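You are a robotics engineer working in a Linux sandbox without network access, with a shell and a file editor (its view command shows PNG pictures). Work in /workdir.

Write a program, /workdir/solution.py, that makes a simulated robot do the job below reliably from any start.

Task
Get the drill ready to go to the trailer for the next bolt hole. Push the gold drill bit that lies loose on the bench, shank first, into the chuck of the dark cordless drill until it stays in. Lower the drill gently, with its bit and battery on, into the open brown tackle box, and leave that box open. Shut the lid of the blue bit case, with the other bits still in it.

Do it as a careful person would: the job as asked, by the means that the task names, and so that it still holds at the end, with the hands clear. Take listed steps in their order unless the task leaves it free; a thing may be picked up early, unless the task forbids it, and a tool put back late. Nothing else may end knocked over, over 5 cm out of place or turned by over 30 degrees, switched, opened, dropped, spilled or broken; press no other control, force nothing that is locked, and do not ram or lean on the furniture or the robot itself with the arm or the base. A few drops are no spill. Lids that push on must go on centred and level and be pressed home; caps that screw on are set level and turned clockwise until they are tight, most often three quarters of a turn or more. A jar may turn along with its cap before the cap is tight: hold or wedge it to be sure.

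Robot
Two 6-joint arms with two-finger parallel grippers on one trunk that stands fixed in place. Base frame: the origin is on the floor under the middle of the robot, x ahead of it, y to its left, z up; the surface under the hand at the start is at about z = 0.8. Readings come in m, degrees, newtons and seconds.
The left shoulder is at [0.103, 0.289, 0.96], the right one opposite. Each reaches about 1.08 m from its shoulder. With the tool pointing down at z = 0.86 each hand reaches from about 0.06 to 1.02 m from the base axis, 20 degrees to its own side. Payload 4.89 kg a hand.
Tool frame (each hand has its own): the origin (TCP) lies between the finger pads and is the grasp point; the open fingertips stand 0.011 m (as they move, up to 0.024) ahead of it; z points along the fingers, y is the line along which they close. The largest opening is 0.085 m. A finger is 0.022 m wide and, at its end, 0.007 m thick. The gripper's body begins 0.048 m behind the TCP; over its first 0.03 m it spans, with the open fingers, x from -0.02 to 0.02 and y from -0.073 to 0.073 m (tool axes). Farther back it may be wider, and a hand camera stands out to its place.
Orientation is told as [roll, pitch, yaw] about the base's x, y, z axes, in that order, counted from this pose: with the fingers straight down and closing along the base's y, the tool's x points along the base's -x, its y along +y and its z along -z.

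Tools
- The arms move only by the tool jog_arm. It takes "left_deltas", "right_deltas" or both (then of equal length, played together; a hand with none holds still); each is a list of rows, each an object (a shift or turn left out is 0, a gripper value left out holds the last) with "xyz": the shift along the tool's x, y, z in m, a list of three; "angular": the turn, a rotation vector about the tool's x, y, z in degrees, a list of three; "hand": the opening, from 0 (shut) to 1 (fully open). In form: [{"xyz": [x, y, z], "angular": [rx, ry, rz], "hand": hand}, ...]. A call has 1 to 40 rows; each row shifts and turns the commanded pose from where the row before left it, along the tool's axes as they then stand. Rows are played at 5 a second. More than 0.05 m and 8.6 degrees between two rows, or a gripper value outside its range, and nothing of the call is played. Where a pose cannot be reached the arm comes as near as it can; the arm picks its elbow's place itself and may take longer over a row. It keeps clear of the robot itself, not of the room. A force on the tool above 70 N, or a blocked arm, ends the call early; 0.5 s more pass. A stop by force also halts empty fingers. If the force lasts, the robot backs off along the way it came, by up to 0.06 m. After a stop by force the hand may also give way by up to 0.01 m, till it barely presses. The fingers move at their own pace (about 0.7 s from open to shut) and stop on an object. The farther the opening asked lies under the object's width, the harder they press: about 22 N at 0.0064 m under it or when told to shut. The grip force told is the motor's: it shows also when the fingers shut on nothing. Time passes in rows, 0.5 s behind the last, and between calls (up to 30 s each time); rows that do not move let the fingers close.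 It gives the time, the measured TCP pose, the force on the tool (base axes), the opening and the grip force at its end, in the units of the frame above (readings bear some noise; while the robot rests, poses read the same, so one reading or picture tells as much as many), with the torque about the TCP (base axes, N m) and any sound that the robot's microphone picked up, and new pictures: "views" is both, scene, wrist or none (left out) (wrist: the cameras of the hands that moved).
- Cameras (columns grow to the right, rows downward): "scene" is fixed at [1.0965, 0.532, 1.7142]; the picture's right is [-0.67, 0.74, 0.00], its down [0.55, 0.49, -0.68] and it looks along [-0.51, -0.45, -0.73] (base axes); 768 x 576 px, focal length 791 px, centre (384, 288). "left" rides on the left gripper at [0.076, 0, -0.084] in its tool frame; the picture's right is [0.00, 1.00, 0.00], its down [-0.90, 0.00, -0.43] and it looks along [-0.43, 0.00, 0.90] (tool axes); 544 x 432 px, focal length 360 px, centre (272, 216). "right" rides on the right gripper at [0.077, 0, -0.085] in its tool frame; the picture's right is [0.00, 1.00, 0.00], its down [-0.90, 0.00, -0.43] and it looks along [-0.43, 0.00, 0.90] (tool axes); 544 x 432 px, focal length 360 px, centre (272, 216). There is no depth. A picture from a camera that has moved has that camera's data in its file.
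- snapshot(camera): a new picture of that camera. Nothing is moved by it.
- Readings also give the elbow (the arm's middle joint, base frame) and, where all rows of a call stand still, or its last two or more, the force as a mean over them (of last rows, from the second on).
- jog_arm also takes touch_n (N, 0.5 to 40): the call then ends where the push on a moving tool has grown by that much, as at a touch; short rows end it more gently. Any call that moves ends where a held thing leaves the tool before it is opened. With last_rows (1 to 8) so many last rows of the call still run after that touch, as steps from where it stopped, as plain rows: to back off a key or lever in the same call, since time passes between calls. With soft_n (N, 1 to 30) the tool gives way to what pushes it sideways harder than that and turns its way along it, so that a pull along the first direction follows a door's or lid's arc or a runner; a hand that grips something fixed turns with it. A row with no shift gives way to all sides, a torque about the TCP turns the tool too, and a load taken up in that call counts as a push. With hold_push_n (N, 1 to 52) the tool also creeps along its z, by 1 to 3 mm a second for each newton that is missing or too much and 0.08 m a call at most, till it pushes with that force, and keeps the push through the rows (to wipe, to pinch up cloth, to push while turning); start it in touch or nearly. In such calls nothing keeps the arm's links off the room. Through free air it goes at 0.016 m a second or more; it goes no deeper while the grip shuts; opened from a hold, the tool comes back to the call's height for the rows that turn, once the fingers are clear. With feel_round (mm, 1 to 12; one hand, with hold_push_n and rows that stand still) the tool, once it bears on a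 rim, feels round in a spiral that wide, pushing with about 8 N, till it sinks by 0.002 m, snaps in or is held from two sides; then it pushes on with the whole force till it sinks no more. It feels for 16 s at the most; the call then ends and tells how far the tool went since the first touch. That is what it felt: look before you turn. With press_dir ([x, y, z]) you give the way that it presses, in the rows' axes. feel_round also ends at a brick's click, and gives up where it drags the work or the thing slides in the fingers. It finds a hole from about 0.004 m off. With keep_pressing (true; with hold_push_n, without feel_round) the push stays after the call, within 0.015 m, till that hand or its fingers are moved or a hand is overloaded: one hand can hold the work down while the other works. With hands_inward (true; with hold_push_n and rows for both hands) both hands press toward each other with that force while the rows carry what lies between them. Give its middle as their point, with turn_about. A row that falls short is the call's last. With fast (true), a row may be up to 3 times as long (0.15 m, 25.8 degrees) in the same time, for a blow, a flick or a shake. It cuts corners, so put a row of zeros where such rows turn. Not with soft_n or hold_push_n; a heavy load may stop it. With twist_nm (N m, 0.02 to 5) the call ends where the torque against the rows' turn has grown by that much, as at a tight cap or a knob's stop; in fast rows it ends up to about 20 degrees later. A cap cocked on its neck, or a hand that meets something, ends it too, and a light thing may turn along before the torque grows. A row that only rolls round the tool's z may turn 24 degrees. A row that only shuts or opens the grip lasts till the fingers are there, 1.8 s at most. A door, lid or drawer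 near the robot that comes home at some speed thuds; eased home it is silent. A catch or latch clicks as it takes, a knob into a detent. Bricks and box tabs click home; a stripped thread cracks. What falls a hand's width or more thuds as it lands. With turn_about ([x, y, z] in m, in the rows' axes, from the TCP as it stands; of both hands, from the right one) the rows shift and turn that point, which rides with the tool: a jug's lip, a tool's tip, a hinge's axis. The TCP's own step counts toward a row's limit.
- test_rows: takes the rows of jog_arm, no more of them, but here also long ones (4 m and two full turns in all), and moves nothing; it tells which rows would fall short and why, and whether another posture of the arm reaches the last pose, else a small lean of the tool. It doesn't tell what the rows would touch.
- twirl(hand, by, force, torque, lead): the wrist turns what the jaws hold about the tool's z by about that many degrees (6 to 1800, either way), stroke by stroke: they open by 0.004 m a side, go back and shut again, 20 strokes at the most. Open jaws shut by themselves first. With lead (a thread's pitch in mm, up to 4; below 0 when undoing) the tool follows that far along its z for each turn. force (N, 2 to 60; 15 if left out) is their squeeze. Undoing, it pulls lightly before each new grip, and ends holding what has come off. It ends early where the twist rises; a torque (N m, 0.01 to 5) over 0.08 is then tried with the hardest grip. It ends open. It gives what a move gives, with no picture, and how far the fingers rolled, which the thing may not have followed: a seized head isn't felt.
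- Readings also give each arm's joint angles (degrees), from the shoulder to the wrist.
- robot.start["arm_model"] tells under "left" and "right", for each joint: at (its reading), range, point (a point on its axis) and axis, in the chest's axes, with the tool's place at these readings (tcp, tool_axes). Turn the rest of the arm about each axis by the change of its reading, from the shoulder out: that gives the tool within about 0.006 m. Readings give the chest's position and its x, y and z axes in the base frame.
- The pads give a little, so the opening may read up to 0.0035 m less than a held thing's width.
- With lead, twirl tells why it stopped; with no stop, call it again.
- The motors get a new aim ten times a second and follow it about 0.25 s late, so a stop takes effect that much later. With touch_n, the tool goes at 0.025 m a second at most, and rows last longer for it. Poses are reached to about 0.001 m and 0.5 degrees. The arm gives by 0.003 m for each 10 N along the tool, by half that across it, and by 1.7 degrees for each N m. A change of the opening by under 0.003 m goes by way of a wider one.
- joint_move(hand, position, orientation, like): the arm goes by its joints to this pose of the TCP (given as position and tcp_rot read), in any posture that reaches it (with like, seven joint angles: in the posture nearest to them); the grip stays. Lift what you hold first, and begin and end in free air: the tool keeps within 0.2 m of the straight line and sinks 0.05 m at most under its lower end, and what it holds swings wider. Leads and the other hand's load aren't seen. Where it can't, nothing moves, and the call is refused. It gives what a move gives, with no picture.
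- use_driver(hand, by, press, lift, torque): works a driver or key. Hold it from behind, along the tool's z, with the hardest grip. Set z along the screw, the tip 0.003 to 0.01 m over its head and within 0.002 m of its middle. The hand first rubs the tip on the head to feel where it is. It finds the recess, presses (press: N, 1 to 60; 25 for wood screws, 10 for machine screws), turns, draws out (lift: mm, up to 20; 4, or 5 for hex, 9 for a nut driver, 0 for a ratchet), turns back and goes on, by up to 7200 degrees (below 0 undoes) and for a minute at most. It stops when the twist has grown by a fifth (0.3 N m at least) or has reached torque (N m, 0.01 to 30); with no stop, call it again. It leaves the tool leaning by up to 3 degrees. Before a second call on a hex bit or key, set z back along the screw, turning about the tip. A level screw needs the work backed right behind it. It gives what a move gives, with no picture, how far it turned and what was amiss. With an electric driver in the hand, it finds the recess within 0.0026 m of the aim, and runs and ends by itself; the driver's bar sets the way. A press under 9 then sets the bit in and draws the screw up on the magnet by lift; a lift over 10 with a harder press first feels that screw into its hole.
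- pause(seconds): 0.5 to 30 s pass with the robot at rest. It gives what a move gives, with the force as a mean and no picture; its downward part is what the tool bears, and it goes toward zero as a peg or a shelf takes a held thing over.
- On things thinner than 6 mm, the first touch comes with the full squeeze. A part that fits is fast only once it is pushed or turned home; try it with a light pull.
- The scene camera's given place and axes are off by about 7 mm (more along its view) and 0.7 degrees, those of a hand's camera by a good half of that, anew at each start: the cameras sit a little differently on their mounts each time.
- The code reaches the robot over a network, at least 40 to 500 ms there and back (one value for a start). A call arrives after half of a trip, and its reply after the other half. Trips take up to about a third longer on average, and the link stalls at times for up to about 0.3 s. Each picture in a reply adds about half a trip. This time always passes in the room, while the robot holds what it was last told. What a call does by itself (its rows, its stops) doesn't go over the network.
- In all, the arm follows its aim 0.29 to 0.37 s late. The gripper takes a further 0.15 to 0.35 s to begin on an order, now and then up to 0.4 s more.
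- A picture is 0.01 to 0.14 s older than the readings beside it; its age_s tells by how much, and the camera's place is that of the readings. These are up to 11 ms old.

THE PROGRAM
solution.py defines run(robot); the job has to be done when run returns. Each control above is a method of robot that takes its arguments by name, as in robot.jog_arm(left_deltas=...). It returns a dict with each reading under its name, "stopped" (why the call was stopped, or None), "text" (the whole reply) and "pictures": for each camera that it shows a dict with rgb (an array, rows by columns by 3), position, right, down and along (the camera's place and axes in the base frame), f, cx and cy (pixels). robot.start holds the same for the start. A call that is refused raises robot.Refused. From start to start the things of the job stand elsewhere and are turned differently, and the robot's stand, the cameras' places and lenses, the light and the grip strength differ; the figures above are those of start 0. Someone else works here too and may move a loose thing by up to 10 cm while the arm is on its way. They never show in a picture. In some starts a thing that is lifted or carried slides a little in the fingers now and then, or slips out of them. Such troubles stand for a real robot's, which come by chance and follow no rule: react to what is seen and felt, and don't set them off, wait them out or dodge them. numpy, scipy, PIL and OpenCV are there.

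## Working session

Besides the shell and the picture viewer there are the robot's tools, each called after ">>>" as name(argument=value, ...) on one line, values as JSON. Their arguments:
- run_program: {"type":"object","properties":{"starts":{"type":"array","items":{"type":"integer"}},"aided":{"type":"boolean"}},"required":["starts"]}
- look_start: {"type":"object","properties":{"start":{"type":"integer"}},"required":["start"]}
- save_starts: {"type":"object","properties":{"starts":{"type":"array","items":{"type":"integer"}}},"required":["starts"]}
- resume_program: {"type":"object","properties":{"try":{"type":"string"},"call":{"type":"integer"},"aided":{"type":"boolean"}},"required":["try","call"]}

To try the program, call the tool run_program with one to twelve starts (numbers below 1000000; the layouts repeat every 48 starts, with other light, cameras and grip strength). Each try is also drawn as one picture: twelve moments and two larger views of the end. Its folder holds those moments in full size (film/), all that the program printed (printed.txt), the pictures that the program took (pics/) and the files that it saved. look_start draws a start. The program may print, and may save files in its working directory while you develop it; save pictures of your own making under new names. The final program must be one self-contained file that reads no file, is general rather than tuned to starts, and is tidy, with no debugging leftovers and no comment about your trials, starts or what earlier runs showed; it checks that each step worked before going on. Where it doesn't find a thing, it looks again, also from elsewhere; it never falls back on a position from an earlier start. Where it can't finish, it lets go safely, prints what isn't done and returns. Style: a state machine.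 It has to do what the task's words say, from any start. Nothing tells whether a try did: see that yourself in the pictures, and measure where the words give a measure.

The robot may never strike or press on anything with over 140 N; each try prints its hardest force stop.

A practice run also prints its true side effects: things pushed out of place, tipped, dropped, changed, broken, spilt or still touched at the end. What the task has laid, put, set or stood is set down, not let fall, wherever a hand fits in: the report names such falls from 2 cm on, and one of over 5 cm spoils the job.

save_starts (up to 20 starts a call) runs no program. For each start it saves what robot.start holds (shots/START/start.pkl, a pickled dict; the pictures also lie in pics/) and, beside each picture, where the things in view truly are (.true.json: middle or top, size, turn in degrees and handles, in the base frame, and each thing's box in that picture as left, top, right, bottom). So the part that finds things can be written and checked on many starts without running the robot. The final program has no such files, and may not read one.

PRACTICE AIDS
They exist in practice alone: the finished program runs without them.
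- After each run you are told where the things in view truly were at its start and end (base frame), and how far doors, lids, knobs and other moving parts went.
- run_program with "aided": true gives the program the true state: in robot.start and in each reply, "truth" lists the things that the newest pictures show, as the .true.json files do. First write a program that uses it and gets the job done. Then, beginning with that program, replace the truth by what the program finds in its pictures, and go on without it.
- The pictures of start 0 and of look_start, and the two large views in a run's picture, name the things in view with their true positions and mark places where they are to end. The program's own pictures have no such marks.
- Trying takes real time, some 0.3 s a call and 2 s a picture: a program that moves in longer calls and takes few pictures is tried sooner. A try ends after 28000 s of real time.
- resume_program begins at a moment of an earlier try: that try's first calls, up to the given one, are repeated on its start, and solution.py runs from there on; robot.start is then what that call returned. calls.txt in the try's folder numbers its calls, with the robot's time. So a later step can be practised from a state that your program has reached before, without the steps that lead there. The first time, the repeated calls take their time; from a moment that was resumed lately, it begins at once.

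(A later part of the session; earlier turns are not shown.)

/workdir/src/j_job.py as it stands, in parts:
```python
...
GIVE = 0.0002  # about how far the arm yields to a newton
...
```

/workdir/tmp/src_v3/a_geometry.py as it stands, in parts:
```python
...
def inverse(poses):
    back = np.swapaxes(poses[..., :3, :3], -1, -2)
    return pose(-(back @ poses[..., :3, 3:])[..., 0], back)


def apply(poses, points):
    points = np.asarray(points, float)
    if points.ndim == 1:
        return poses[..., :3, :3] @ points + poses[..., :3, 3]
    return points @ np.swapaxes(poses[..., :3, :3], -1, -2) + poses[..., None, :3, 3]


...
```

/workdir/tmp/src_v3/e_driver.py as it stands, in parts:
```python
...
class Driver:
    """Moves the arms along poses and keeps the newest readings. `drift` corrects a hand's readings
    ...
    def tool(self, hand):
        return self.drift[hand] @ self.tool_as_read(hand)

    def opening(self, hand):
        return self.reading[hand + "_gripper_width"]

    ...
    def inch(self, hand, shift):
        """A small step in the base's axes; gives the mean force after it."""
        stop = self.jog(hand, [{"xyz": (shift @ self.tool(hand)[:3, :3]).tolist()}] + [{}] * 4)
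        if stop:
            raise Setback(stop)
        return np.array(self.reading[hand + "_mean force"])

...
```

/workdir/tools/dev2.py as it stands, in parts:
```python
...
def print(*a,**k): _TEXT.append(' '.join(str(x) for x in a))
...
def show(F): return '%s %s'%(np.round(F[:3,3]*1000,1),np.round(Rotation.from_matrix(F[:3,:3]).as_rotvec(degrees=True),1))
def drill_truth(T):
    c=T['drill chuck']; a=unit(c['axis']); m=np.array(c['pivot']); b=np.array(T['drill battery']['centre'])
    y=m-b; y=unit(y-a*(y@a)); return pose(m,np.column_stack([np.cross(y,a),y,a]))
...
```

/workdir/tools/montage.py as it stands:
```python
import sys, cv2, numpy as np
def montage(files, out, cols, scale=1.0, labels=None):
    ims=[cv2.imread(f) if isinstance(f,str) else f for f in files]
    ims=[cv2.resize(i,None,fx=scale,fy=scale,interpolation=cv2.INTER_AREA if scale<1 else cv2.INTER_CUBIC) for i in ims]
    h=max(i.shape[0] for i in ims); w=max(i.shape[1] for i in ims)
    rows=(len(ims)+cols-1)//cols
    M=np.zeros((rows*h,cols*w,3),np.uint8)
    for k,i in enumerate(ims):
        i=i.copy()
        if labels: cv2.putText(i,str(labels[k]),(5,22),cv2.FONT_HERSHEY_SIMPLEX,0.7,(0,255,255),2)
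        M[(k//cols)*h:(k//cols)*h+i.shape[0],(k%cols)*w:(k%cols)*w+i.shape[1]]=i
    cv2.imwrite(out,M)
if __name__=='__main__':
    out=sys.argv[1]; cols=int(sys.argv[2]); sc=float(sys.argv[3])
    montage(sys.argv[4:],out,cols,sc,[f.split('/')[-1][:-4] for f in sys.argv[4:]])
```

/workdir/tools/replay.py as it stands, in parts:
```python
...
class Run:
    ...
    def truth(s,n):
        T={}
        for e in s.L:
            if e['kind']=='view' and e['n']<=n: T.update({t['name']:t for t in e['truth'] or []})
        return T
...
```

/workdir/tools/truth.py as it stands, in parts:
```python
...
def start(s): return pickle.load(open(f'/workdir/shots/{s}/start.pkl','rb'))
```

```bash
cd /workdir && cat tools/dev2.py; sed -n '/insert_bit/,/lay_bit_down/p' runs/032_start23/log.txt | cut -c1-220 | head -100; ls runs/032_start23 runs/032_start23/film
```

```text
# ---------------- development harness (not part of the final file) ----------------
import pickle, time, traceback, builtins
_TEXT=[]
def print(*a,**k): _TEXT.append(' '.join(str(x) for x in a))
np.set_printoptions(precision=2,suppress=True,linewidth=200)
def show(F): return '%s %s'%(np.round(F[:3,3]*1000,1),np.round(Rotation.from_matrix(F[:3,:3]).as_rotvec(degrees=True),1))
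def drill_truth(T):
    c=T['drill chuck']; a=unit(c['axis']); m=np.array(c['pivot']); b=np.array(T['drill battery']['centre'])
    y=m-b; y=unit(y-a*(y@a)); return pose(m,np.column_stack([np.cross(y,a),y,a]))
class Tap:
    def __init__(s,robot): s.r=robot; s.n=0; s.T={}; s.last=None; s.Refused=robot.Refused; s.start=robot.start; s.job=None
    def __getattr__(s,k):
        f=getattr(s.r,k)
        def g(**kw):
            r=f(**kw); s.n+=1; s.last=r
            if r.get('stopped'): print('   [%d] stop:'%s.n,r['stopped'][:110])
            for l in r['text'].split('\n'):
                if l.startswith('heard'): print('   [%d]'%s.n,l)
            for t in r.get('truth') or []:
                o=s.T.get(t['name']); key='centre' if 'centre' in t else 'top'
                if o and not s.job.stowed and t['name'] in('large drill bit','black cordless drill','blue bit case','tackle box','brown tackle box') and key in o and (s.job.load is None or t['name'] not in ('large drill bit','black cordless drill')):
                    d=np.subtract(t[key],o[key])
                    if np.abs(d).max()>0.0025: print('   [%d] TRUE MOVE'%s.n,t['name'],d*1000,o.get('yaw'),t.get('yaw'))
                s.T[t['name']]=t
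            return r
        return g
LOG=[]
def _errors(job):
    T=job.robot.T; S=job.scene; out=[]
    if S is None: return ''
    B=T.get('tackle box')
    if B: out.append('box %s %.1f'%((np.array(S.box.place[:2])-B['top'][:2])*1000,(S.box.place[2]-B['yaw']+180)%360-180))
    L=T.get('blue bit case lid')
    if L: out.append('case %s lid %.1f/%.1f'%((np.array(S.case.place[:2])-L['pivot'][:2])*1000,S.case.place[3],L['now']))
    if 'drill chuck' in T and 'drill battery' in T: out.append('drill%d %s'%(S.drill.rest,show(inverse(drill_truth(T))@(job.load_frame() if job.holds('drill') else S.drill.frame))))
    b=T.get('large drill bit')
    if b and (S.bit is not None or job.holds('bit')): out.append('bit %s'%((apply(job.load_frame() if job.holds('bit') else S.bit.frame,0.058*EZ)-b['centre'])*1000))
    out.append('sup '+' '.join('%.2f'%t.support for t in (S.wood,S.box,S.case,S.drill,S.bit) if t is not None))
    return ' | '.join(out)
def _wrap(name):
    f=getattr(Job,name)
    def g(s,*a,**k):
        print('[%d] t=%.0f %s'%(s.robot.n,s.reading['time_s'],name),flush=True); t=time.process_time()
        LOG.append(dict(kind='state',name=name,n=s.robot.n,state=pickle.dumps(_state(s))))
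        try: r=f(s,*a,**k)
        except Setback: raise
        except Exception: print('Traceback',traceback.format_exc()[-900:]); raise
        if s.load is not None and s.robot.T: s.robot.snapshot(camera='scene')
        print('     ',_errors(s),'cpu %.0f'%(time.process_time()-t)); return r
    setattr(Job,name,g)
def _plain(o):
    if isinstance(o,(Thing,Scene,Load,Hold,Grip)): return (type(o).__name__,{k:_plain(v) for k,v in o.__dict__.items()})
    return o
def _state(s):
    d={k:_plain(v) for k,v in s.__dict__.items() if k not in('robot','reading','cameras','calibration')}
    d['cams']={h:(c.mount,c.cast) for h,c in s.cameras.items()}; d['tools']={h:s.tool(h) for h in HANDS}; d['openings']={h:s.opening(h) for h in HANDS}; return d
for _n in STATES: _wrap(_n)
_look=Job.look
def _logged(s,hand):
    v=_look(s,hand); r=s.robot.last; p=r['pictures'][hand]
    LOG.append(dict(kind='view',n=s.robot.n,camera=hand,pic={k:x for k,x in p.items() if k!='rgb'},png=cv2.imencode('.png',v.rgb)[1],tools={h:s.tool(h) for h in HANDS},truth=r.get('truth'),opening={h:s.opening(h) for h in HANDS},state=pickle.dumps(_state(s))))
    return v
Job.look=_logged
_hole=hole_in
_J=[]
def hole_in(view,chuck):
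    r=_hole(view,chuck); F=drill_truth(_J[0].robot.T) if 'drill chuck' in _J[0].robot.T and 'drill battery' in _J[0].robot.T else chuck
    print('      # hole',apply(inverse(F),r[0])*1000,'c %.2f cos %.2f'%(r[1],unit(r[0]-view.frame[:3,3])@chuck[:3,2])); return r
_sees=Job.sees_bit_in_chuck
def _sees_logged(s,views):
    n=s.robot.n; r=_sees(s,views); print('      # sign',r,s.robot.n-n,np.array([bit_sign(s.scene.drill.frame,v,s.hulls_but('drill')) for v in views])); return r
Job.sees_bit_in_chuck=_sees_logged
_push=Job.push_in
def _push_logged(s,hand,axis,n):
    k=s.robot.n; r=_push(s,hand,axis,n); F=s.scene.drill.frame
    print('      # push',n,'steps',s.robot.n-k,'end',apply(inverse(F),s.load_frame()[:3,3])*1000,'f',s.reading[hand+'_mean force']@F[:3,:3]); return r
Job.push_in=_push_logged
_jog=Job.jog
def _jogged(s,hand,rows,**k):
    r=_jog(s,hand,rows,**k)
    if 'feel_round' in k: print('   FEEL',r)
    return r
Job.jog=_jogged
def run(robot):
    tap=Tap(robot); job=tap.job=Job(tap); _J[:]=[job]
    for t in robot.start.get('truth') or []: tap.T[t['name']]=t
    try: job.run()
    except Exception: print(traceback.format_exc()[-1500:])
    print('calls',tap.n,'setbacks',job.setbacks,'t %.0f'%job.reading['time_s'])
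    pickle.dump(LOG,open('log.pkl','wb')); open('log.txt','w').write('\n'.join(_TEXT)+'\n')
    builtins.print(' / '.join(l.strip()[:90] for l in _TEXT if l.startswith(('Setback','The job','Not done','calls','Traceback')))[-450:])
[59] t=136 insert_bit
      # hole [-0.56 -0.31  0.25] c 0.66 cos -0.65
      # hole [-0.56 -0.31  0.25] c 0.66 cos -0.65
      # hole [-0.57  0.19  0.25] c 0.68 cos -0.81
   [75] stop: stopped in row 22 (right hand): the force on the tool changed by as much as was asked; the commanded pose now 
      # push 4.5 steps 2 end [ -0.6   -2.53 -19.26] f [ 0.53 -0.27  5.2 ]
      box [ 1.65 -0.68] -0.0 | case [-1.7   1.08] lid 112.6/112.0 | drill0 [-0.1  2.2 -0.8] [-0.1  0.   0.3] | bit [1.83 0.05 0.91] | sup 0.62 0.89 0.95 0.89 0.89 cpu 1
[78] t=173 press_bit
      # push 24 steps 25 end [ -0.83  -0.98 -45.21] f [-0.75  0.68 15.91]
Setback: the bit does not stay in the chuck
[116] t=241 recover
      box [ 1.65 -0.68] -0.0 | case [-1.7   1.08] lid 112.6/112.0 | drill0 [-0.3  0.1 -0. ] [-0.1  0.   0.3] | bit [ -2.82   6.73 -22.63] | sup 0.62 0.89 0.95 0.89 0.89 cpu 0
[120] t=249 survey
      box [ 1.65 -0.68] -0.0 | case [-1.7   1.08] lid 112.6/112.0 | drill0 [-0.3  0.1 -0. ] [-0.1  0.   0.3] | bit [ -2.82   6.69 -22.84] | sup 0.62 0.89 0.95 0.89 0.89 cpu 1
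[133] t=270 decide
      box [ 1.65 -0.68] -0.0 | case [-1.7   1.08] lid 112.6/112.0 | drill0 [-0.3  0.1 -0. ] [-0.1  0.   0.3] | bit [ -2.82   6.69 -22.84] | sup 0.62 0.89 0.95 0.89 0.89 cpu 0
[134] t=270 lay_bit_down
[198] t=412 insert_bit
      # hole [ 4.19 10.61  0.95] c 0.14 cos -0.64
      # hole [ 4.19 10.61  0.95] c 0.14 cos -0.64
      # hole [ 0.25 -0.91  0.97] c 0.48 cos -0.78
   [214] stop: stopped in row 13 (left hand): the force on the tool changed by as much as was asked; the commanded pose now l
      # push 4.5 steps 17 end [  0.08  -1.38 -18.97] f [ 0.31 -0.53  6.88]
      box [ 1.65 -0.68] -0.0 | case [-1.7   1.08] lid 112.6/112.0 | drill0 [-0.3  0.1 -0. ] [-0.1  0.   0.3] | bit [ 1.19 -0.69  1.53] | sup 0.62 0.89 0.95 0.89 0.79 cpu 2
[232] t=478 press_bit
   [235] heard: snap
      # push 24 steps 3 end [ -0.2   -1.16 -20.91] f [-0.07  0.31 12.95]
      box [ 1.65 -0.68] -0.0 | case [-1.7   1.08] lid 112.6/112.0 | drill0 [-0.3  0.1 -0. ] [-0.1  0.   0.3] | sup 0.62 0.89 0.95 0.89 cpu 0
[243] t=500 survey
      # sign True 0 [0.69 0.62 0.49 0.   0.67 0.47]
      box [ 1.65 -0.68] -0.0 | case [-1.7   1.08] lid 112.6/112.0 | drill0 [-0.3  0.1 -0. ] [-0.1  0.   0.3] | sup 0.62 0.89 0.95 0.89 cpu 4
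[271] t=552 decide
      box [ 1.65 -0.68] -0.0 | case [-1.7   1.08] lid 112.6/112.0 | drill0 [-0.3  0.1 -0. ] [-0.1  0.   0.3] | sup 0.62 0.89 0.95 0.89 cpu 2
[271] t=552 take_drill
      box [ 1.65 -0.68] -0.0 | case [-1.7   1.08] lid 112.6/112.0 | drill0 [ 1.3  1.5 -0.3] [ 0.6  0.2 -0.1] | sup 0.62 0.89 0.95 0.87 cpu 1
[288] t=591 carry_drill
      box [ 1.65 -0.68] -0.0 | case [-1.7   1.08] lid 112.6/112.0 | drill0 [0.8 0.  0.9] [1.1 0.4 0.1] | sup 0.62 0.89 0.95 0.87 cpu 1
[296] t=611 set_drill_down
   [301] stop: stopped in row 16 (right hand): the force on the tool changed by as much as was asked; the commanded pose now 
      box [ 1.65 -0.68] -0.0 | case [-1.7   1.08] lid 112.6/112.0 | drill0 [ 2.6  2.4 -5. ] [ 0.2  0.1 -0. ] | sup 0.62 0.89 0.95 0.00 cpu 0
[310] t=657 survey
      # sign True 0 [0.   0.   0.   0.54 0.   0.79 0.88 0.  ]
      box [ 1.65 -0.68] -0.0 | case [-1.7   1.08] lid 112.6/112.0 | drill0 [ 3.3  0.6 -4.4] [0.2 0.2 0.2] | sup 0.62 0.89 0.95 0.65 cpu 6
[359] t=760 decide
      box [ 1.65 -0.68] -0.0 | case [-1.7   1.08] lid 112.6/112.0 | drill0 [ 3.3  0.6 -4.4] [0.2 0.2 0.2] | sup 0.62 0.89 0.95 0.65 cpu 0
[360] t=764 shut_case
   [375] heard: thud
   [376] stop: stopped in row 10 (left hand): the force on the tool changed by as much as was asked; the commanded pose now l
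[379] t=815 survey
      # sign True 0 [0.71 0.   0.71 0.5  0.   0.76 0.9  0.  ]
      box [ 1.65 -0.68] -0.0 | case [1.19 0.24] lid -0.1/-0.0 | drill0 [ 3.1  0.7 -4.5] [0.2 0.2 0.2] | sup 0.62 0.89 0.95 0.67 cpu 5
      box [ 1.65 -0.68] -0.0 | case [1.19 0.24] lid -0.1/-0.0 | drill0 [ 3.1  0.7 -4.5] [0.2 0.2 0.2] | sup 0.62 0.89 0.95 0.67 cpu 7
[427] t=914 decide
      box [ 1.65 -0.68] -0.0 | case [1.19 0.24] lid -0.1/-0.0 | drill0 [ 3.1  0.7 -4.5] [0.2 0.2 0.2] | sup 0.62 0.89 0.95 0.67 cpu 0
The job is done.
calls 427 setbacks 1 t 914
runs/032_start23:
calls.txt
film
film.png
log.pkl
log.txt
pics
printed.txt
solution.py

runs/032_start23/film:
00_0s.png
01_38s.png
02_98s.png
03_145s.png
04_195s.png
05_263s.png
06_338s.png
07_458s.png
08_592s.png
09_680s.png
10_796s.png
11_914s.png
```

```bash
cd /workdir && sed -n '72,118p' runs/032_start23/calls.txt | cut -c1-260
```

```text
72 161.9 s jog_arm
73 163.0 s jog_arm
74 164.2 s jog_arm
75 169.4 s jog_arm
76 171.2 s jog_arm
77 172.9 s jog_arm
78 173.1 s snapshot
79 175.0 s jog_arm
80 176.8 s jog_arm
81 178.6 s jog_arm
82 180.3 s jog_arm
83 182.1 s jog_arm
84 183.9 s jog_arm
85 185.7 s jog_arm
86 187.4 s jog_arm
87 189.2 s jog_arm
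88 191.0 s jog_arm
89 192.8 s jog_arm
90 194.6 s jog_arm
91 196.3 s jog_arm
92 198.1 s jog_arm
93 199.9 s jog_arm
94 201.7 s jog_arm
95 203.4 s jog_arm
96 205.2 s jog_arm
97 207.0 s jog_arm
98 208.8 s jog_arm
99 210.5 s jog_arm
100 212.3 s jog_arm
101 214.1 s jog_arm
102 215.9 s jog_arm
103 217.6 s jog_arm
104 219.4 s jog_arm
105 221.2 s jog_arm
106 223.0 s jog_arm
107 224.8 s jog_arm
108 226.5 s jog_arm
109 228.3 s jog_arm
110 230.1 s jog_arm
111 231.9 s jog_arm
112 233.7 s jog_arm
113 235.4 s jog_arm
114 237.2 s jog_arm
115 239.0 s jog_arm
116 240.8 s jog_arm
117 242.3 s pause
118 245.5 s jog_arm
```

View /workdir/runs/032_start23/film.png

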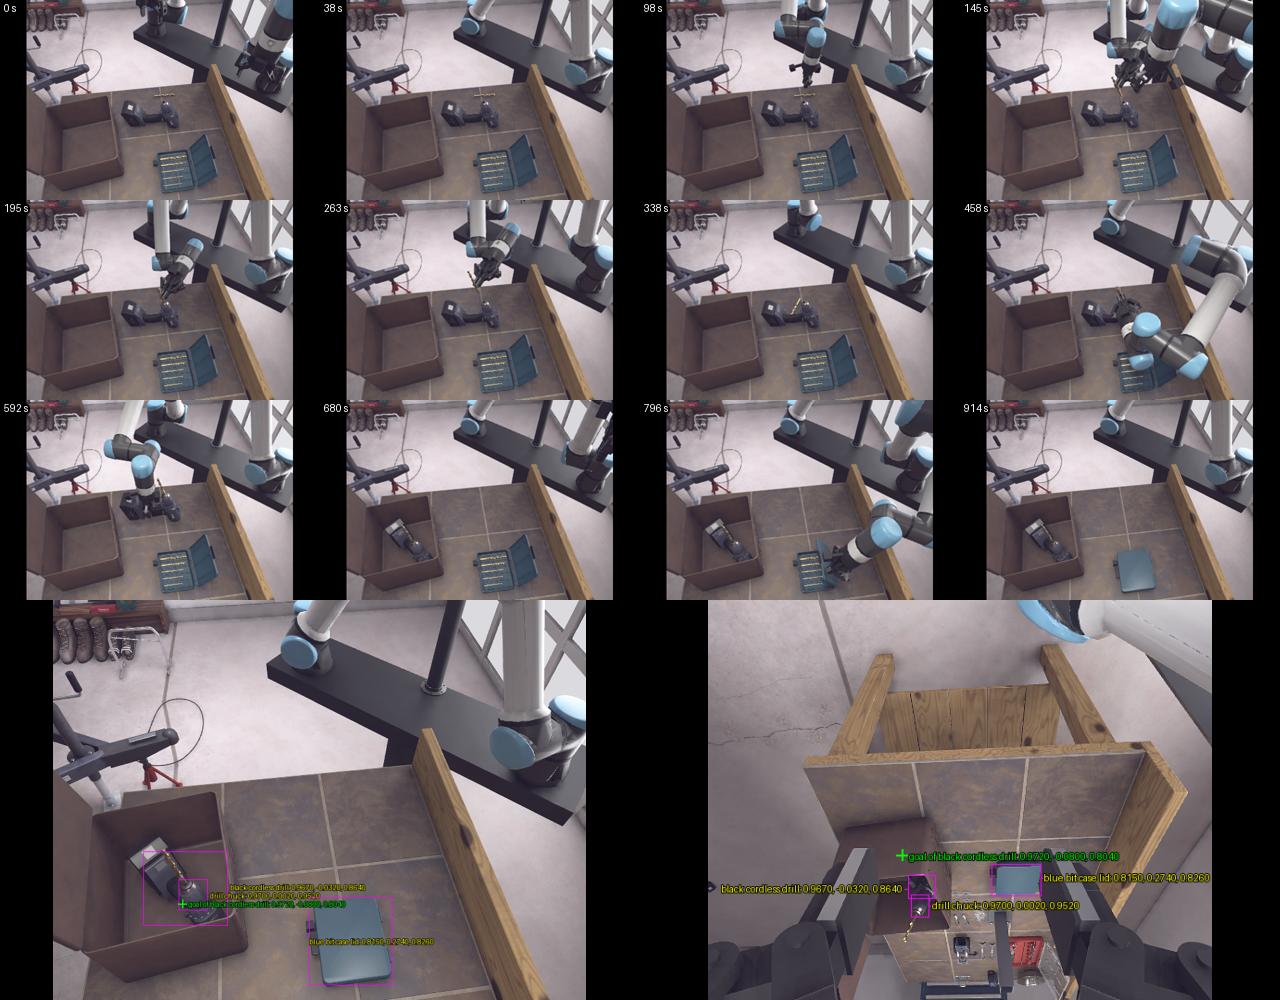

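```bash
cd /workdir && cat tools/mkx.sh; cat tools/replay.py | head -80; ls tmp | head -80
```

```text
#!/bin/bash
# builds an experiment: all sources + helpers + the given file (which defines run)
cd /workdir
{ cat src/[a-z]_*.py; sed -n '/^np.set_printoptions/,/^class Tap/p' tools/dev2.py | grep -v '^class Tap'; echo "def truth(r): return {t['name']:t for t in r['truth']}"; cat "$1"; } > solution.py
python -c "import ast;ast.parse(open('solution.py').read())"
import glob,sys,pickle
sys.path.insert(0,'/workdir/tools')
exec('\n'.join(open(f).read() for f in sorted(glob.glob('/workdir/src/[a-z]_*.py'))))
from montage import montage
np.set_printoptions(precision=2,suppress=True,linewidth=200)
def show(F): return '%s %s'%(np.round(F[:3,3]*1000,1),np.round(Rotation.from_matrix(F[:3,:3]).as_rotvec(degrees=True),1))
def drill_truth(T):
    c=T['drill chuck']; a=unit(c['axis']); m=np.array(c['pivot']); b=np.array(T['drill battery']['centre'])
    y=m-b; y=unit(y-a*(y@a)); return pose(m,np.column_stack([np.cross(y,a),y,a]))
def rich(o):
    if isinstance(o,tuple) and len(o)==2 and isinstance(o[0],str) and isinstance(o[1],dict): return globals()[o[0]](**{k:rich(v) for k,v in o[1].items() if k in globals()[o[0]].__dataclass_fields__})
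    return o
class Fake(Job):
    def __init__(s,e):
        d=pickle.loads(e['state']); s.__dict__.update({k:rich(v) for k,v in d.items()}); s.cameras={h:Camera() for h in HANDS}
        for h in HANDS: s.cameras[h].mount,s.cameras[h].cast=d['cams'][h]
    def tool(s,h): return s.tools[h]
    def opening(s,h): return s.openings[h]
class Run:
    def __init__(s,d): s.L=pickle.load(open('/workdir/runs/'+d+'/log.pkl','rb'))
    def job(s,n): return Fake([e for e in s.L if e['n']<=n][-1])
    def state(s,n): return Fake([e for e in s.L if e['n']<=n and e['kind']=='state'][-1])
    def views(s,a,b,cams=None):
        V=[]
        for e in s.L:
            if e['kind']=='view' and a<=e['n']<=b:
                j=Fake(e); h=e['camera']; o=other_hand(h)
                v=View((cams or j.cameras)[h],dict(e['pic'],rgb=cv2.imdecode(e['png'],1)),j.opening(h),arm_hulls(o,j.tool(o),j.opening(o))); v.n=e['n']; v.hand=h; v.job=j; v.T={t['name']:t for t in e['truth'] or []}; V.append(v)
        return V
    def truth(s,n):
        T={}
        for e in s.L:
            if e['kind']=='view' and e['n']<=n: T.update({t['name']:t for t in e['truth'] or []})
        return T
def overlay(v,hulls,S=1,centre=None,size=300,more=(),gain=1.3):
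    im=cv2.resize(v.rgb[:,:,::-1],None,fx=S,fy=S,interpolation=cv2.INTER_CUBIC); im=np.clip(im*gain,0,255).astype(np.uint8)
    for H,col in ((hulls,(0,255,0)),(more,(255,0,255))):
      for h in H:
        uv=v.project(h)
        if abs(uv).max()<5000: cv2.polylines(im,[cv2.convexHull(np.round(((uv+0.5)*S-0.5)*8).astype(np.int32))],True,col,1,cv2.LINE_AA,3)
    if centre is not None:
        c=v.project(centre)*S; im=cv2.getRectSubPix(im,(size,size),(float(c[0]),float(c[1])))
    return im
def why(sp,tool):
    j=joints_for(sp.hand,tool[None])
    if not np.all((j>=sp.low)&(j<=sp.high)): return 'joints '+str(np.round(j[0]))
    t,L=forward(sp.hand,j); C=apply(t,sp.spheres[:,:3]); out=[]
    for k,b in enumerate(sp.blocks+sp.touched[1:]):
        for nm,P,R in (('link',L[:,3:],LINK_RADII[3:]+ARM_MARGIN),('hand',C,sp.spheres[:,3])):
            g=sphere_gaps(P[0][:,None],R[:,None],[b]).min(1); out.append((round(float(g.min()),4),nm,int(g.argmin()),k))
    return sorted(out)[:2]
a.png
b.png
b1.py
c1.py
c2.py
c3.py
c4.py
c5.py
c6.py
c7.py
c8.py
c9.py
dirs
e1.py
e2.py
e3.py
e4.py
f1.py
f2.py
f3.py
ins.py
lab.pkl
layouts.pkl
lid.png
m.png
m0.png
m1.png
m12.png
m24.png
m36.png
o1.py
o1.txt
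o2.txt
p1.py
p10.py
p11.py
p11a.txt
p11b.txt
p2.py
p3.py
p4.py
p5.py
p6.py
p7.py
p8.py
p9.py
q1.py
q2.py
q3.py
q4.py
q5.py
q6.py
r1.py
r2.py
r3.py
r4.py
r5.py
r6.py
r7.py
s1.py
s2.py
src_before_job
src_v2
src_v3
two.png
x1.py
x2.py
x3.py
x4.py
x5.py
xa.txt
xb.txt
```

```bash
cd /workdir && cat src/h_tasks.py
```

```text
# ======================================================================================
# Grasps and places: the ways to do each step, and which of them has the most room.
# ======================================================================================

BIT_OPENING, STAND_OFF, ARMS_APART = 0.026, 0.045, 0.025
MOVE_COST = 9.0
HANDLE_MIDDLE = np.array([0, -0.109, -0.114])


def other_hand(hand):
    return HANDS[hand == "left"]


def hand_over(hand, x, y, z, yaw, pitch):
    """A tool pose for the left hand, or its mirror image for the right hand."""
    side = -INWARD[hand]
    return pose((x, side * y, z)) @ turn(EZ, side * yaw) @ turn(EY, -pitch) @ pose(rotation=TOOL_DOWN)


PARKED = {hand: hand_over(hand, 0.30, 0.44, 1.38, -42, 18) for hand in HANDS}


def raised(poses, heights, way=EZ):
    """Poses shifted by each of several distances, along a new last axis."""
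    return pose(np.multiply.outer(heights, way)) @ poses[..., None, :, :]


def shortage(room):
    """The cost of having little room."""
    return np.where(room < 0, np.inf, 6 * np.maximum(1 - room / 0.008, 0) + 2 * np.maximum(1 - room / 0.025, 0))


def least(options):
    """The cheapest of (cost, result) pairs; the result is None if none has a finite cost."""
    return min([(np.inf, None), *options], key=lambda pair: pair[0])


def cheapest(costs, check, tries=12):
    """Puts options, cheapest first, to a check that gives a further cost and a result; it tries more
    of them while none has passed. Gives the least total cost and its result."""
    best = (np.inf, None)
    for count, flat in enumerate(np.argsort(costs, axis=None)[:5 * tries]):
        index = np.unravel_index(flat, costs.shape)
        if costs[index] < best[0] - 3.5 and (count < tries or np.isinf(best[0])):
            more, result = check(*index)
            best = least([best, (costs[index] + more, result)])
    return best


def bit_grasps(bit):
    """Tool poses that pinch the lying bit, and a cost for each."""
    grasps, costs = [], []
    for (side, far), (tilt, askew), (along, off) in itertools.product(
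            ((1, 0), (-1, 5)), ((0, 0), (8, 0.5), (-8, 1)), ((0.056, 0), (0.046, 0.5), (0.068, 1), (0.082, 4))):
        spot = apply(bit, along * EZ) + (0.001 - BIT_RADIUS + PAD_HALF_WIDTH * np.sin(np.radians(abs(tilt)))) * EZ
        grasps.append(aimed(spot, -EZ, -side * bit[:3, 2]) @ turn(EY, side * tilt) @ pose(-fingertip(0.009) * EZ))
        costs.append(far + askew + off)
    return np.array(grasps), np.array(costs)


@dataclass(frozen=True)
class Grip:
    """A hold on the drill's handle: the tool's pose and the way by which it leaves, in the drill's frame;
    how far that way goes; the handle's width there, and the fingers' opening before they shut."""

    tool: np.ndarray
    way: np.ndarray
    reach: float
    width: float
    opening: float


def handle_grip(around, lean, facing, short, veer, *sizes):
    tool = around @ turn(EX, -lean) @ aimed((0, 0, 0), -EZ, -facing * EY) @ pose(-short * EZ)
    return Grip(tool, (around @ turn(EX, -veer))[:3, 2], *sizes)


FRONT_GRIP = handle_grip(pose(HANDLE_MIDDLE), 14.5, 1, 0.016, 3, 0.13, 0.044, 0.062)
GRIPS = [FRONT_GRIP] + [handle_grip(pose((0, -0.104, -0.105)) @ turn(EX, -3.6) @ turn(EY, roll),
                                    lean, facing, 0.0, lean, 0.09, 0.067, FULL_OPENING)
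                        for roll in (-90, 90) for facing in (-1, 1) for lean in (8, 18)]


@dataclass(frozen=True)
class Hold:
    """How a hand gets to the drill and takes it from a place, or leaves it there: the tool's tracks
    away from that place, empty and loaded."""

    hand: str
    grip: Grip
    drill: Thing
    empty: np.ndarray
    loaded: np.ndarray


def box_places(box, roll, pitch):
    """Places of the drill on its back in the box, by yaw and shift; its poses as it touches down there
    with a tilt from which it rights itself; and the gaps that it leaves to the walls."""
    points = np.vstack(DRILL_HULLS + [spindle((BIT_LENGTH - CHUCK_DEPTH, BIT_RADIUS))])
    lying = DRILL_RESTS[ON_BACK]
    pivot = apply(lying, HANDLE_MIDDLE) * (1, 1, 0) + BENCH_Z * EZ
    tilted = turn(EY, roll, pivot) @ turn(EX, pitch, pivot) @ lying
    tilted = pose((BOX_FLOOR - apply(tilted, points)[:, 2].min()) * EZ) @ tilted
    yaws = np.arange(0, 360, 8)
    spread = apply(turn(EZ, yaws), np.vstack([apply(lying, points), apply(tilted, points)]))[..., :2]
    low, high = spread.min(axis=1)[:, None], spread.max(axis=1)[:, None]
    shifts = np.array(list(itertools.product(np.arange(-5, 6) * 0.011, np.arange(-2, 3) * 0.012)))
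    gaps = ((BOX_X - BOX_WALL, BOX_Y - BOX_WALL) - (high - low) / 2 - np.abs(shifts)).min(axis=2)
    spots = (shifts - (low + high) / 2) @ box.frame[:2, :2].T + box.frame[:2, 3]
    places = np.dstack([spots, np.broadcast_to(box.place[2] + yaws[:, None], gaps.shape)])
    return places, placed(places) @ tilted, gaps


def lid_tracks(case):
    """Tracks of the shut fingers that come down behind the case's lid and push it shut, and a cost for each.
    The fingertips lead, keep to one spot of the lid and avoid its tab, so that its edge does not catch on them."""
    tip, tracks, costs = fingertip(0), [], []
    arc = [apply(case_lid(angle), (0.12, 0, 0.005)) - PAD_HALF_WIDTH * EX for angle in np.linspace(case.place[3], 0, 17)]
    behind = apply(case_lid(case.place[3]), (0.16, 0, 0.03))[0] - PAD_HALF_WIDTH
    start = np.array([min(behind, arc[0][0]), 0, arc[0][2]]) + 0.015 * EZ * (case.place[3] < 85)
    spots = np.array([start + 0.08 * EZ, start + 0.04 * EZ, start, *arc])
    for (aside, off), (lean, askew), (lead, blunt), facing in itertools.product(
            ((0.052, 0), (-0.052, 0), (0, 3)), ((0, 0), (20, 1), (-20, 1)), ((26, 0), (13, 2), (0, 5)), (1, -1)):
        higher = 0.00015 * abs(lean) + PAD_HALF_WIDTH * np.sin(np.radians(lead))
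        tools = aimed(spots + (0, aside, higher), -(turn(EX, lean) @ turn(EY, -lead))[:3, 2], facing * EX)
        tracks.append(case.frame @ tools @ pose(-tip * EZ))
        costs.append(off + askew + blunt)
    return np.array(tracks), np.array(costs)


@dataclass(frozen=True)
class Scene:
    """The things as last seen. `bit` is None while no loose bit is seen;
    `fitted` tells whether it stands in the chuck; `mishaps` lists hands and where they came to grief."""

    wood: Thing
    box: Thing
    case: Thing
    drill: Thing
    bit: Thing = None
    fitted: bool = False
    mishaps: tuple = ()

    def drill_blocks(self, drill):
        return drill.blocks + moved([BIT_BLOCK] * self.fitted, drill.frame @ SEATED)

    def drill_spheres(self, frame=np.eye(4)):
        return carried(np.vstack([DRILL_SPHERES] + [carried(BIT_SPHERES, SEATED)] * self.fitted), frame)

    def space(self, hand, opening, other=None, skip=(), extra=(), low=False, touched=(), load=()):
        """The room for one arm, with the other one parked or at a given pose. With `low`, the fingers
        and the load may meet the bench top."""
        partner = other_hand(hand)
        top, *blocks = self.wood.blocks + self.box.blocks + list(extra)
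        blocks += grown(arm_blocks(partner, PARKED[partner] if other is None else other), ARMS_APART)
        blocks += [] if "case" in skip else self.case.blocks
        blocks += [] if "drill" in skip else self.drill_blocks(self.drill)
        return Space(hand, blocks + [top] * (not low), opening, load, [top] * low + list(touched),
                     [tool for whose, tool in self.mishaps if whose == hand])

    def best_insertion(self, hand, held):
        """The cost and the tool pose that holds the bit's end in the chuck's mouth."""
        tools = self.drill.frame @ turn(EZ, np.arange(0, 360, 10)) @ inverse(held)
        track = raised(tools, [-CHUCK_DEPTH - 0.004, 0, STAND_OFF], self.drill.frame[:3, 2])
        track = np.concatenate([track, track[:, :1] @ pose(-0.045 * EZ)], axis=1)
        costs = shortage(self.space(hand, BIT_OPENING).room_at(track).min(axis=1))
        return costs.min(), tools[costs.argmin()]

    def best_bit_grasp(self):
        """The cost, and the hand and its track up from the lying bit, such that it can be put into the chuck."""
        if self.bit is None:
            return np.inf, None
        grasps, own = bit_grasps(self.bit.frame)
        spaces = [self.space(hand, BIT_OPENING, low=True) for hand in HANDS]

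        def check(h, k):
            cost, _ = self.best_insertion(HANDS[h], inverse(grasps[k]) @ self.bit.frame)
            track, room = spaces[h].escape(grasps[k] @ pose(-0.02 * EZ), EZ, 0.06 * np.isfinite(cost))
            return cost + shortage(room) / 2, (HANDS[h], np.array([grasps[k], *track]))

        return cheapest(own + np.array([shortage(space.room_at(grasps)) for space in spaces]), check, tries=30)

    def best_bit_place(self, hand, held):
        """The track up from a free place on the bench where a hand can lay the bit down; None if there is none."""
        grid = np.array(list(itertools.product(np.arange(0.08, 0.4, 0.04), np.arange(-0.5, -0.05, 0.04), range(0, 360, 30))))
        tracks = raised(self.wood.frame @ placed(grid) @ BIT_RESTS[0] @ inverse(held), np.arange(5) * 0.025)
        room = self.space(hand, BIT_OPENING, low=True, load=carried(BIT_SPHERES, held)).room_at(tracks).min(axis=1)
        costs = shortage(room - 0.01) + 4 * np.linalg.norm(tracks[:, 0, :2, 3] - self.drill.frame[:2, 3], axis=1)
        costs[self.in_box(tracks[:, 0], (0, 0, 0))] = np.inf
        return tracks[costs.argmin()] if np.isfinite(costs.min()) else None

    def handling_costs(self, hand, grip, frames):
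        """Rough costs of holding the drill at poses."""
        nose = self.drill_spheres(inverse(grip.tool))[[0, -2, -1] if self.fitted else [0]]
        space = self.space(hand, grip.opening, skip=["drill"], low=True, load=nose)
        afar = joints_for(hand, frames @ pose(grip.reach * grip.way) @ grip.tool)
        return shortage(np.where(np.isnan(afar).any(axis=1), -1, space.room_at(frames @ grip.tool)))

    def hold(self, hand, grip, drill, frame=None):
        """The cost and the tracks of taking or leaving the drill; `frame` is its pose in the hand there."""
        tool, inside = (drill.frame if frame is None else frame) @ grip.tool, self.in_box(drill.frame)
        slim = grown(self.drill_blocks(drill), -0.009 if frame is None else -0.014)
        empty, room = self.space(hand, grip.opening, skip=["drill"], extra=slim, low=True).escape(
            tool, drill.frame[:3, :3] @ grip.way, grip.reach + 0.07 * inside)
        load = self.drill_spheres(inverse(grip.tool)) - (0, 0, 0, 0.014 * (drill is self.drill))
        loaded, more = self.space(hand, grip.width, skip=["drill"], low=True, load=load).escape(
            tool, EZ, 0.21 if inside else 0.06)
        return shortage(min(room, more)), Hold(hand, grip, drill, empty, loaded)

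    def in_box(self, frames, point=HANDLE_MIDDLE):
        """Whether a point of a thing, as a rule the drill's handle, is in the box at poses."""
        return np.all(np.abs(apply(inverse(self.box.frame) @ frames, point)[..., :2]) < (BOX_X, BOX_Y), axis=-1)

    def best_stowing(self, hand, grip=FRONT_GRIP):
        """The cost and the hold of leaving the drill in the box."""
        costs, options = [], []
        for roll, pitch in itertools.product((0, 7, -7, 13, -13, 18, -18), (0, 4, -4, 8, -8)):
            places, frames, gaps = box_places(self.box, roll, pitch)
            cost = np.where(gaps > 0.008, (roll / 6) ** 2 + (pitch / 3) ** 2 + np.maximum(0.024 - gaps, 0) * 300, np.inf)
            tried = cost < min(costs, default=np.inf) + 6
            cost[tried] += self.handling_costs(hand, grip, frames[tried])
            cost[~tried] = np.inf
            for yaw, shift in enumerate(cost.argmin(axis=1)):
                costs.append(cost[yaw, shift])
                options.append((Thing("drill", tuple(places[yaw, shift])), frames[yaw, shift]))
        return cheapest(np.array(costs), lambda k: self.hold(hand, grip, *options[k]))

    def bench_places(self, rest):
        """Free places for the drill on the near part of the bench, and a cost for each."""
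        grid = list(itertools.product(np.arange(0.05, 0.42, 0.045), np.arange(-0.52, -0.05, 0.045), range(0, 360, 20)))
        frames = self.wood.frame @ placed(grid) @ pose(-apply(DRILL_RESTS[rest], HANDLE_MIDDLE) * (1, 1, 0))
        own = self.drill_spheres()
        spheres = apply(frames @ DRILL_RESTS[rest], own[:, :3])
        along = apply(inverse(self.wood.frame), spheres[:, spheres[0, :, 2] < BENCH_Z + 0.05])[..., 0]
        others = self.wood.blocks[1:] + self.case.blocks + self.box.blocks
        others += [] if self.bit is None else grown(self.bit.blocks, 0.01)
        room = sphere_gaps(spheres, own[:, 3], others).min(axis=1) - 0.01
        free = (room > 0) & (along.min(axis=1) > 0.025) & (along.max(axis=1) < 0.45) & ~self.in_box(frames @ DRILL_RESTS[rest])
        yaws = np.degrees(np.arctan2(frames[:, 1, 0], frames[:, 0, 0]))
        drills = [Thing("drill", tuple(place), rest) for place in np.column_stack([frames[:, :2, 3], yaws])[free]]
        return drills, 3 * np.maximum(1 - room[free] / 0.05, 0)

    def takes(self):
        """For each hand and grip with which the drill can be taken where it lies, the cost and the hold."""
        takes = [self.hold(hand, grip, self.drill) for hand in HANDS for grip in GRIPS]
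        return [(cost, hold) for cost, hold in takes if np.isfinite(cost)]

    def best_restaging(self, takes, stowing):
        """The cost of moving the drill on the bench and doing the rest from there, and the two holds of
        that move. A drill that lies on its side is first stood upright, from where it can be laid on its back."""
        rest = ON_BACK if self.drill.rest in (ON_BACK, UPRIGHT) else UPRIGHT
        takes = [(cost, take) for cost, take in takes if rest == UPRIGHT or take.grip is FRONT_GRIP]
        drills, crowded = self.bench_places(rest)
        if not drills or not takes:
            return np.inf, None
        frames = np.array([drill.frame for drill in drills])
        later = replace(self, fitted=self.fitted or rest == ON_BACK)
        onward = np.array([later.handling_costs(hand, FRONT_GRIP, frames) + (stowing[hand][0] if rest == ON_BACK else 0)
                           for hand in HANDS])
        usable = np.isfinite(onward).any(axis=0)
        costs = np.full((len(takes), len(drills)), np.inf)
        for row, (cost, take) in zip(costs, takes):
            row[usable] = MOVE_COST + cost + self.handling_costs(take.hand, take.grip, frames[usable])

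        def check(k, place):
            take, drill = takes[k][1], drills[place]
            cost, leave = self.hold(take.hand, take.grip, drill)
            if np.isfinite(cost):
                cost += later.hold(HANDS[onward[:, place].argmin()], FRONT_GRIP, drill)[0] / 2
            if np.isfinite(cost) and rest == ON_BACK and self.bit is not None:
                cost += replace(self, drill=drill).best_bit_grasp()[0]
            return cost, (take, leave)

        return cheapest(costs + crowded + onward.min(axis=0), check)

    def stowings(self):
        return {hand: replace(self, fitted=True).best_stowing(hand) for hand in HANDS}

    def best_leaving(self, take, bench_only):
        """The hold of leaving the drill that is already in the hand: in the box, else on the bench."""
        stowing = self.stowings()
        ready = self.fitted and self.drill.rest == ON_BACK and not bench_only
        return least([stowing[take.hand]] * ready + [(50, self.hold(take.hand, take.grip, self.drill)[1])]
                     + [(cost, move[1]) for cost, move in [self.best_restaging([(0, take)], stowing)] if move])[1]

    def best_move(self):
        """The two holds of the drill's next move, or None if the bit should be fitted first or nothing can be done."""
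        fitted, stowing = replace(self, fitted=True), self.stowings()
        best = (np.inf, None)
        if self.drill.rest == ON_BACK:
            best = least([(cost + stowing[take.hand][0], (take, stowing[take.hand][1])) for cost, take in fitted.takes()])
            if not self.fitted:
                best = (best[0] + self.best_bit_grasp()[0], None)
        if best[0] > MOVE_COST + least(stowing.values())[0] + 6:
            best = least([best, self.best_restaging(self.takes(), stowing)])
        return best[1]
```

```bash
cd /workdir && cat > tmp/x6.py <<'EOF'
def run(robot):
    d=Driver(robot); T=truth(robot.start) if robot.start.get('truth') else {}
    r=robot.snapshot(camera='scene'); T.update(truth(r))
    F=drill_truth(T); axis=F[:3,2]; hand='right'
    print('tool in drill',show(inverse(F)@d.tool(hand)),'grip',d.reading['right_grip_force'],d.opening(hand))
    print([ (k,v) for k,v in T['large drill bit'].items()])
    side=np.zeros(3)
    for k in range(10):
        f=d.inch(hand,-0.0012*axis+GIVE*side); side=f-(f@axis)*axis
        tq=d.reading['right_torque']; snap='snap' in d.reading['text']; g=d.reading['right_grip_force']
        if k%3==0:
            T.update(truth(robot.snapshot(camera='scene'))); G=drill_truth(T); b=T['large drill bit']
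            print('   bit centre in drill',apply(inverse(G),np.array(b['centre']))*1000,'drill',show(inverse(F)@G))
        print(k,apply(inverse(F),d.tool(hand)[:3,3])*1000,f@F[:3,:3],tq,g,snap)
    robot.snapshot(camera='right')
EOF
tools/mkx.sh tmp/x6.py
```

```text
(no output)
```

>>> resume_program(try="032_start23", call=78, aided=true)

```text
start 23: the program ran to its end; ended at 189 s after 16 calls; force stops 0; side effects: drill floor bit is still touched; picture: runs/033_start23/film.png
truly, at the start (base frame, m): drill chuck middle [0.65, 0.099, 0.948], turned to -0.0 degrees (shut 0.0, open 360.0); black cordless drill middle [0.668, 0.07, 0.86], turned 31.0 degrees; tackle box top [0.972, -0.08, 0.804], turned -37.0 degrees; blue bit case lid middle [0.737, 0.352, 0.888], turned to 112.0 degrees (shut 0.0, open 112.0); drill speed switch middle [0.62, 0.148, 0.891], slid to 0.0 (shut 0.0, open 0.01); drill clutch ring middle [0.644, 0.109, 0.913], turned to 0.0 degrees (shut 0.0, open 120.0); large drill bit middle [0.505, -0.01, 0.805], turned -135.0 degrees; drill direction switch middle [0.659, 0.093, 0.873], slid to 0.005 (shut -0.005, open 0.005); drill trigger middle [0.667, 0.07, 0.886], slid to -0.0 (shut 0.0, open 0.008); drill battery middle [0.733, -0.039, 0.864], turned 31.0 degrees
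truly, at the end (base frame, m): drill chuck middle [0.65, 0.099, 0.948], turned to -0.0 degrees (shut 0.0, open 360.0); black cordless drill middle [0.668, 0.07, 0.86], turned 31.0 degrees; tackle box top [0.972, -0.08, 0.804], turned -37.0 degrees; blue bit case lid middle [0.737, 0.352, 0.888], turned to 112.0 degrees (shut 0.0, open 112.0); large drill bit middle [0.661, 0.078, 1.016], turned 87.0 degrees; drill clutch ring middle [0.644, 0.109, 0.913], turned to 0.0 degrees (shut 0.0, open 120.0); drill trigger middle [0.667, 0.07, 0.886], slid to -0.0 (shut 0.0, open 0.008); drill speed switch middle [0.62, 0.148, 0.891], slid to 0.0 (shut 0.0, open 0.01); drill direction switch middle [0.659, 0.093, 0.873], slid to 0.005 (shut -0.005, open 0.005); drill battery middle [0.733, -0.039, 0.864], turned 31.0 degrees; thickest drill bit middle [0.771, 0.238, 0.809], turned -135.0 degrees; blue bit case latch middle [0.845, 0.191, 0.818], slid to 0.0 (shut 0.0, open 0.022); thick drill bit middle [0.795, 0.255, 0.808], turned -135.0 degrees; medium drill bit middle [0.82, 0.269, 0.807], turned -135.0 degrees; blue bit case middle [0.811, 0.278, 0.811], turned -135.0 degrees; thin drill bit middle [0.843, 0.286, 0.806], turned -135.0 degrees
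truly, parts that move: drill chuck turns from 0 (shut) to 360 (open) degrees: -0 at the start, -0 to -0 on the way, -0 at the end; blue bit case lid turns from 0 (shut) to 112 (open) degrees: 112 at the start, 112 to 112 on the way, 112 at the end; drill speed switch slides from 0 (shut) to 10 (open) mm: 0 at the start, 0 to 0 on the way, 0 at the end; drill clutch ring turns from 0 (shut) to 120 (open) degrees: 0 at the start, 0 to 0 on the way, 0 at the end; drill direction switch slides from -5 (shut) to 5 (open) mm: 5 at the start, 5 to 5 on the way, 5 at the end; drill trigger slides from 0 (shut) to 8 (open) mm: -0 at the start, -0 to -0 on the way, -0 at the end; blue bit case latch slides from 0 (shut) to 22 (open) mm: 0 at the start, 0 to 0 on the way, 0 at the end
tool in drill [-21.2  11.1  56.2] [ 25.3  95.6 -21.8] grip 21.1 0.0095
[('name', 'large drill bit'), ('centre', [0.662, 0.075, 1.027]), ('size', [0.009, 0.009, 0.116]), ('yaw', 87.0), ('tilt', 19), ('foot_top_z', [0.971, 1.084])]
   bit centre in drill [-2.32  0.25 53.86] drill [0. 0. 0.] [0. 0. 0.]
0 [-20.93  10.76  55.39] [ 0.95  0.66 -0.15] [0.03, -0.03, 0.01] 20.7 False
1 [-20.67  11.36  54.02] [ 0.57 -0.15 -0.43] [-0.02, -0.02, -0.02] 20.7 False
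2 [-20.89  11.05  53.07] [ 0.17  0.03 -0.47] [-0.02, 0.01, 0.0] 20.4 False
   bit centre in drill [-2.14  1.05 49.35] drill [0. 0. 0.] [0. 0. 0.]
3 [-20.99  11.6   51.61] [ 0.04 -0.23 -0.61] [-0.01, -0.03, -0.04] 20.2 False
4 [-20.97  11.61  49.17] [ 0.7  -0.48 -0.62] [-0.03, -0.03, -0.01] 21.0 False
5 [-20.88  11.56  49.19] [ 0.31 -0.05 -0.4 ] [0.02, -0.05, 0.0] 20.6 False
   bit centre in drill [-1.62  0.89 46.23] drill [0. 0. 0.] [0. 0. 0.]
6 [-20.67  10.97  48.23] [ 0.3  -0.11 -0.07] [0.01, 0.05, -0.02] 21.2 False
7 [-20.69  11.44  46.69] [-0.09 -0.51 -0.39] [0.0, 0.03, -0.01] 20.7 False
8 [-20.72  11.18  45.51] [-0.13 -0.32 -0.53] [-0.01, 0.01, 0.0] 20.5 False
   bit centre in drill [-1.62 -0.42 42.45] drill [0. 0. 0.] [0. 0. 0.]
9 [-20.72  10.92  44.76] [ 0.33  0.08 -0.2 ] [-0.02, -0.01, -0.01] 21.1 False
```

```bash
cd /workdir && sed -i 's/range(10)/range(28)/; s/if k%3==0:/if k%3==0 and k>10:/' tmp/x6.py && tools/mkx.sh tmp/x6.py; grep -h "# push 24" runs/0[23]*/log.txt | awk '{print}' | cut -c1-120
```

```text
      # push 24 steps 3 end [  0.    -1.29 -20.8 ] f [-0.26  3.09 12.52]
      # push 24 steps 2 end [ -0.72  -4.26 -18.56] f [-0.12  1.06 12.79]
      # push 24 steps 3 end [  0.14  -1.98 -20.52] f [ 0.42  0.35 13.61]
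      # push 24 steps 4 end [ -0.8   -2.3  -20.31] f [-1.73  1.   14.76]
      # push 24 steps 4 end [ -1.01  -1.11 -21.34] f [-1.57  1.71 15.35]
      # push 24 steps 4 end [ -0.1   -3.23 -21.23] f [-0.79 -1.67 15.05]
      # push 24 steps 4 end [  1.62  -2.77 -20.46] f [-0.45 -0.65 14.76]
      # push 24 steps 3 end [  0.56  -2.73 -19.96] f [-0.46  0.92 13.52]
      # push 24 steps 25 end [ -0.83  -0.98 -45.21] f [-0.75  0.68 15.91]
      # push 24 steps 3 end [ -0.2   -1.16 -20.91] f [-0.07  0.31 12.95]
      # push 24 steps 3 end [  0.66  -1.07 -21.21] f [ 1.32  2.72 14.57]
```

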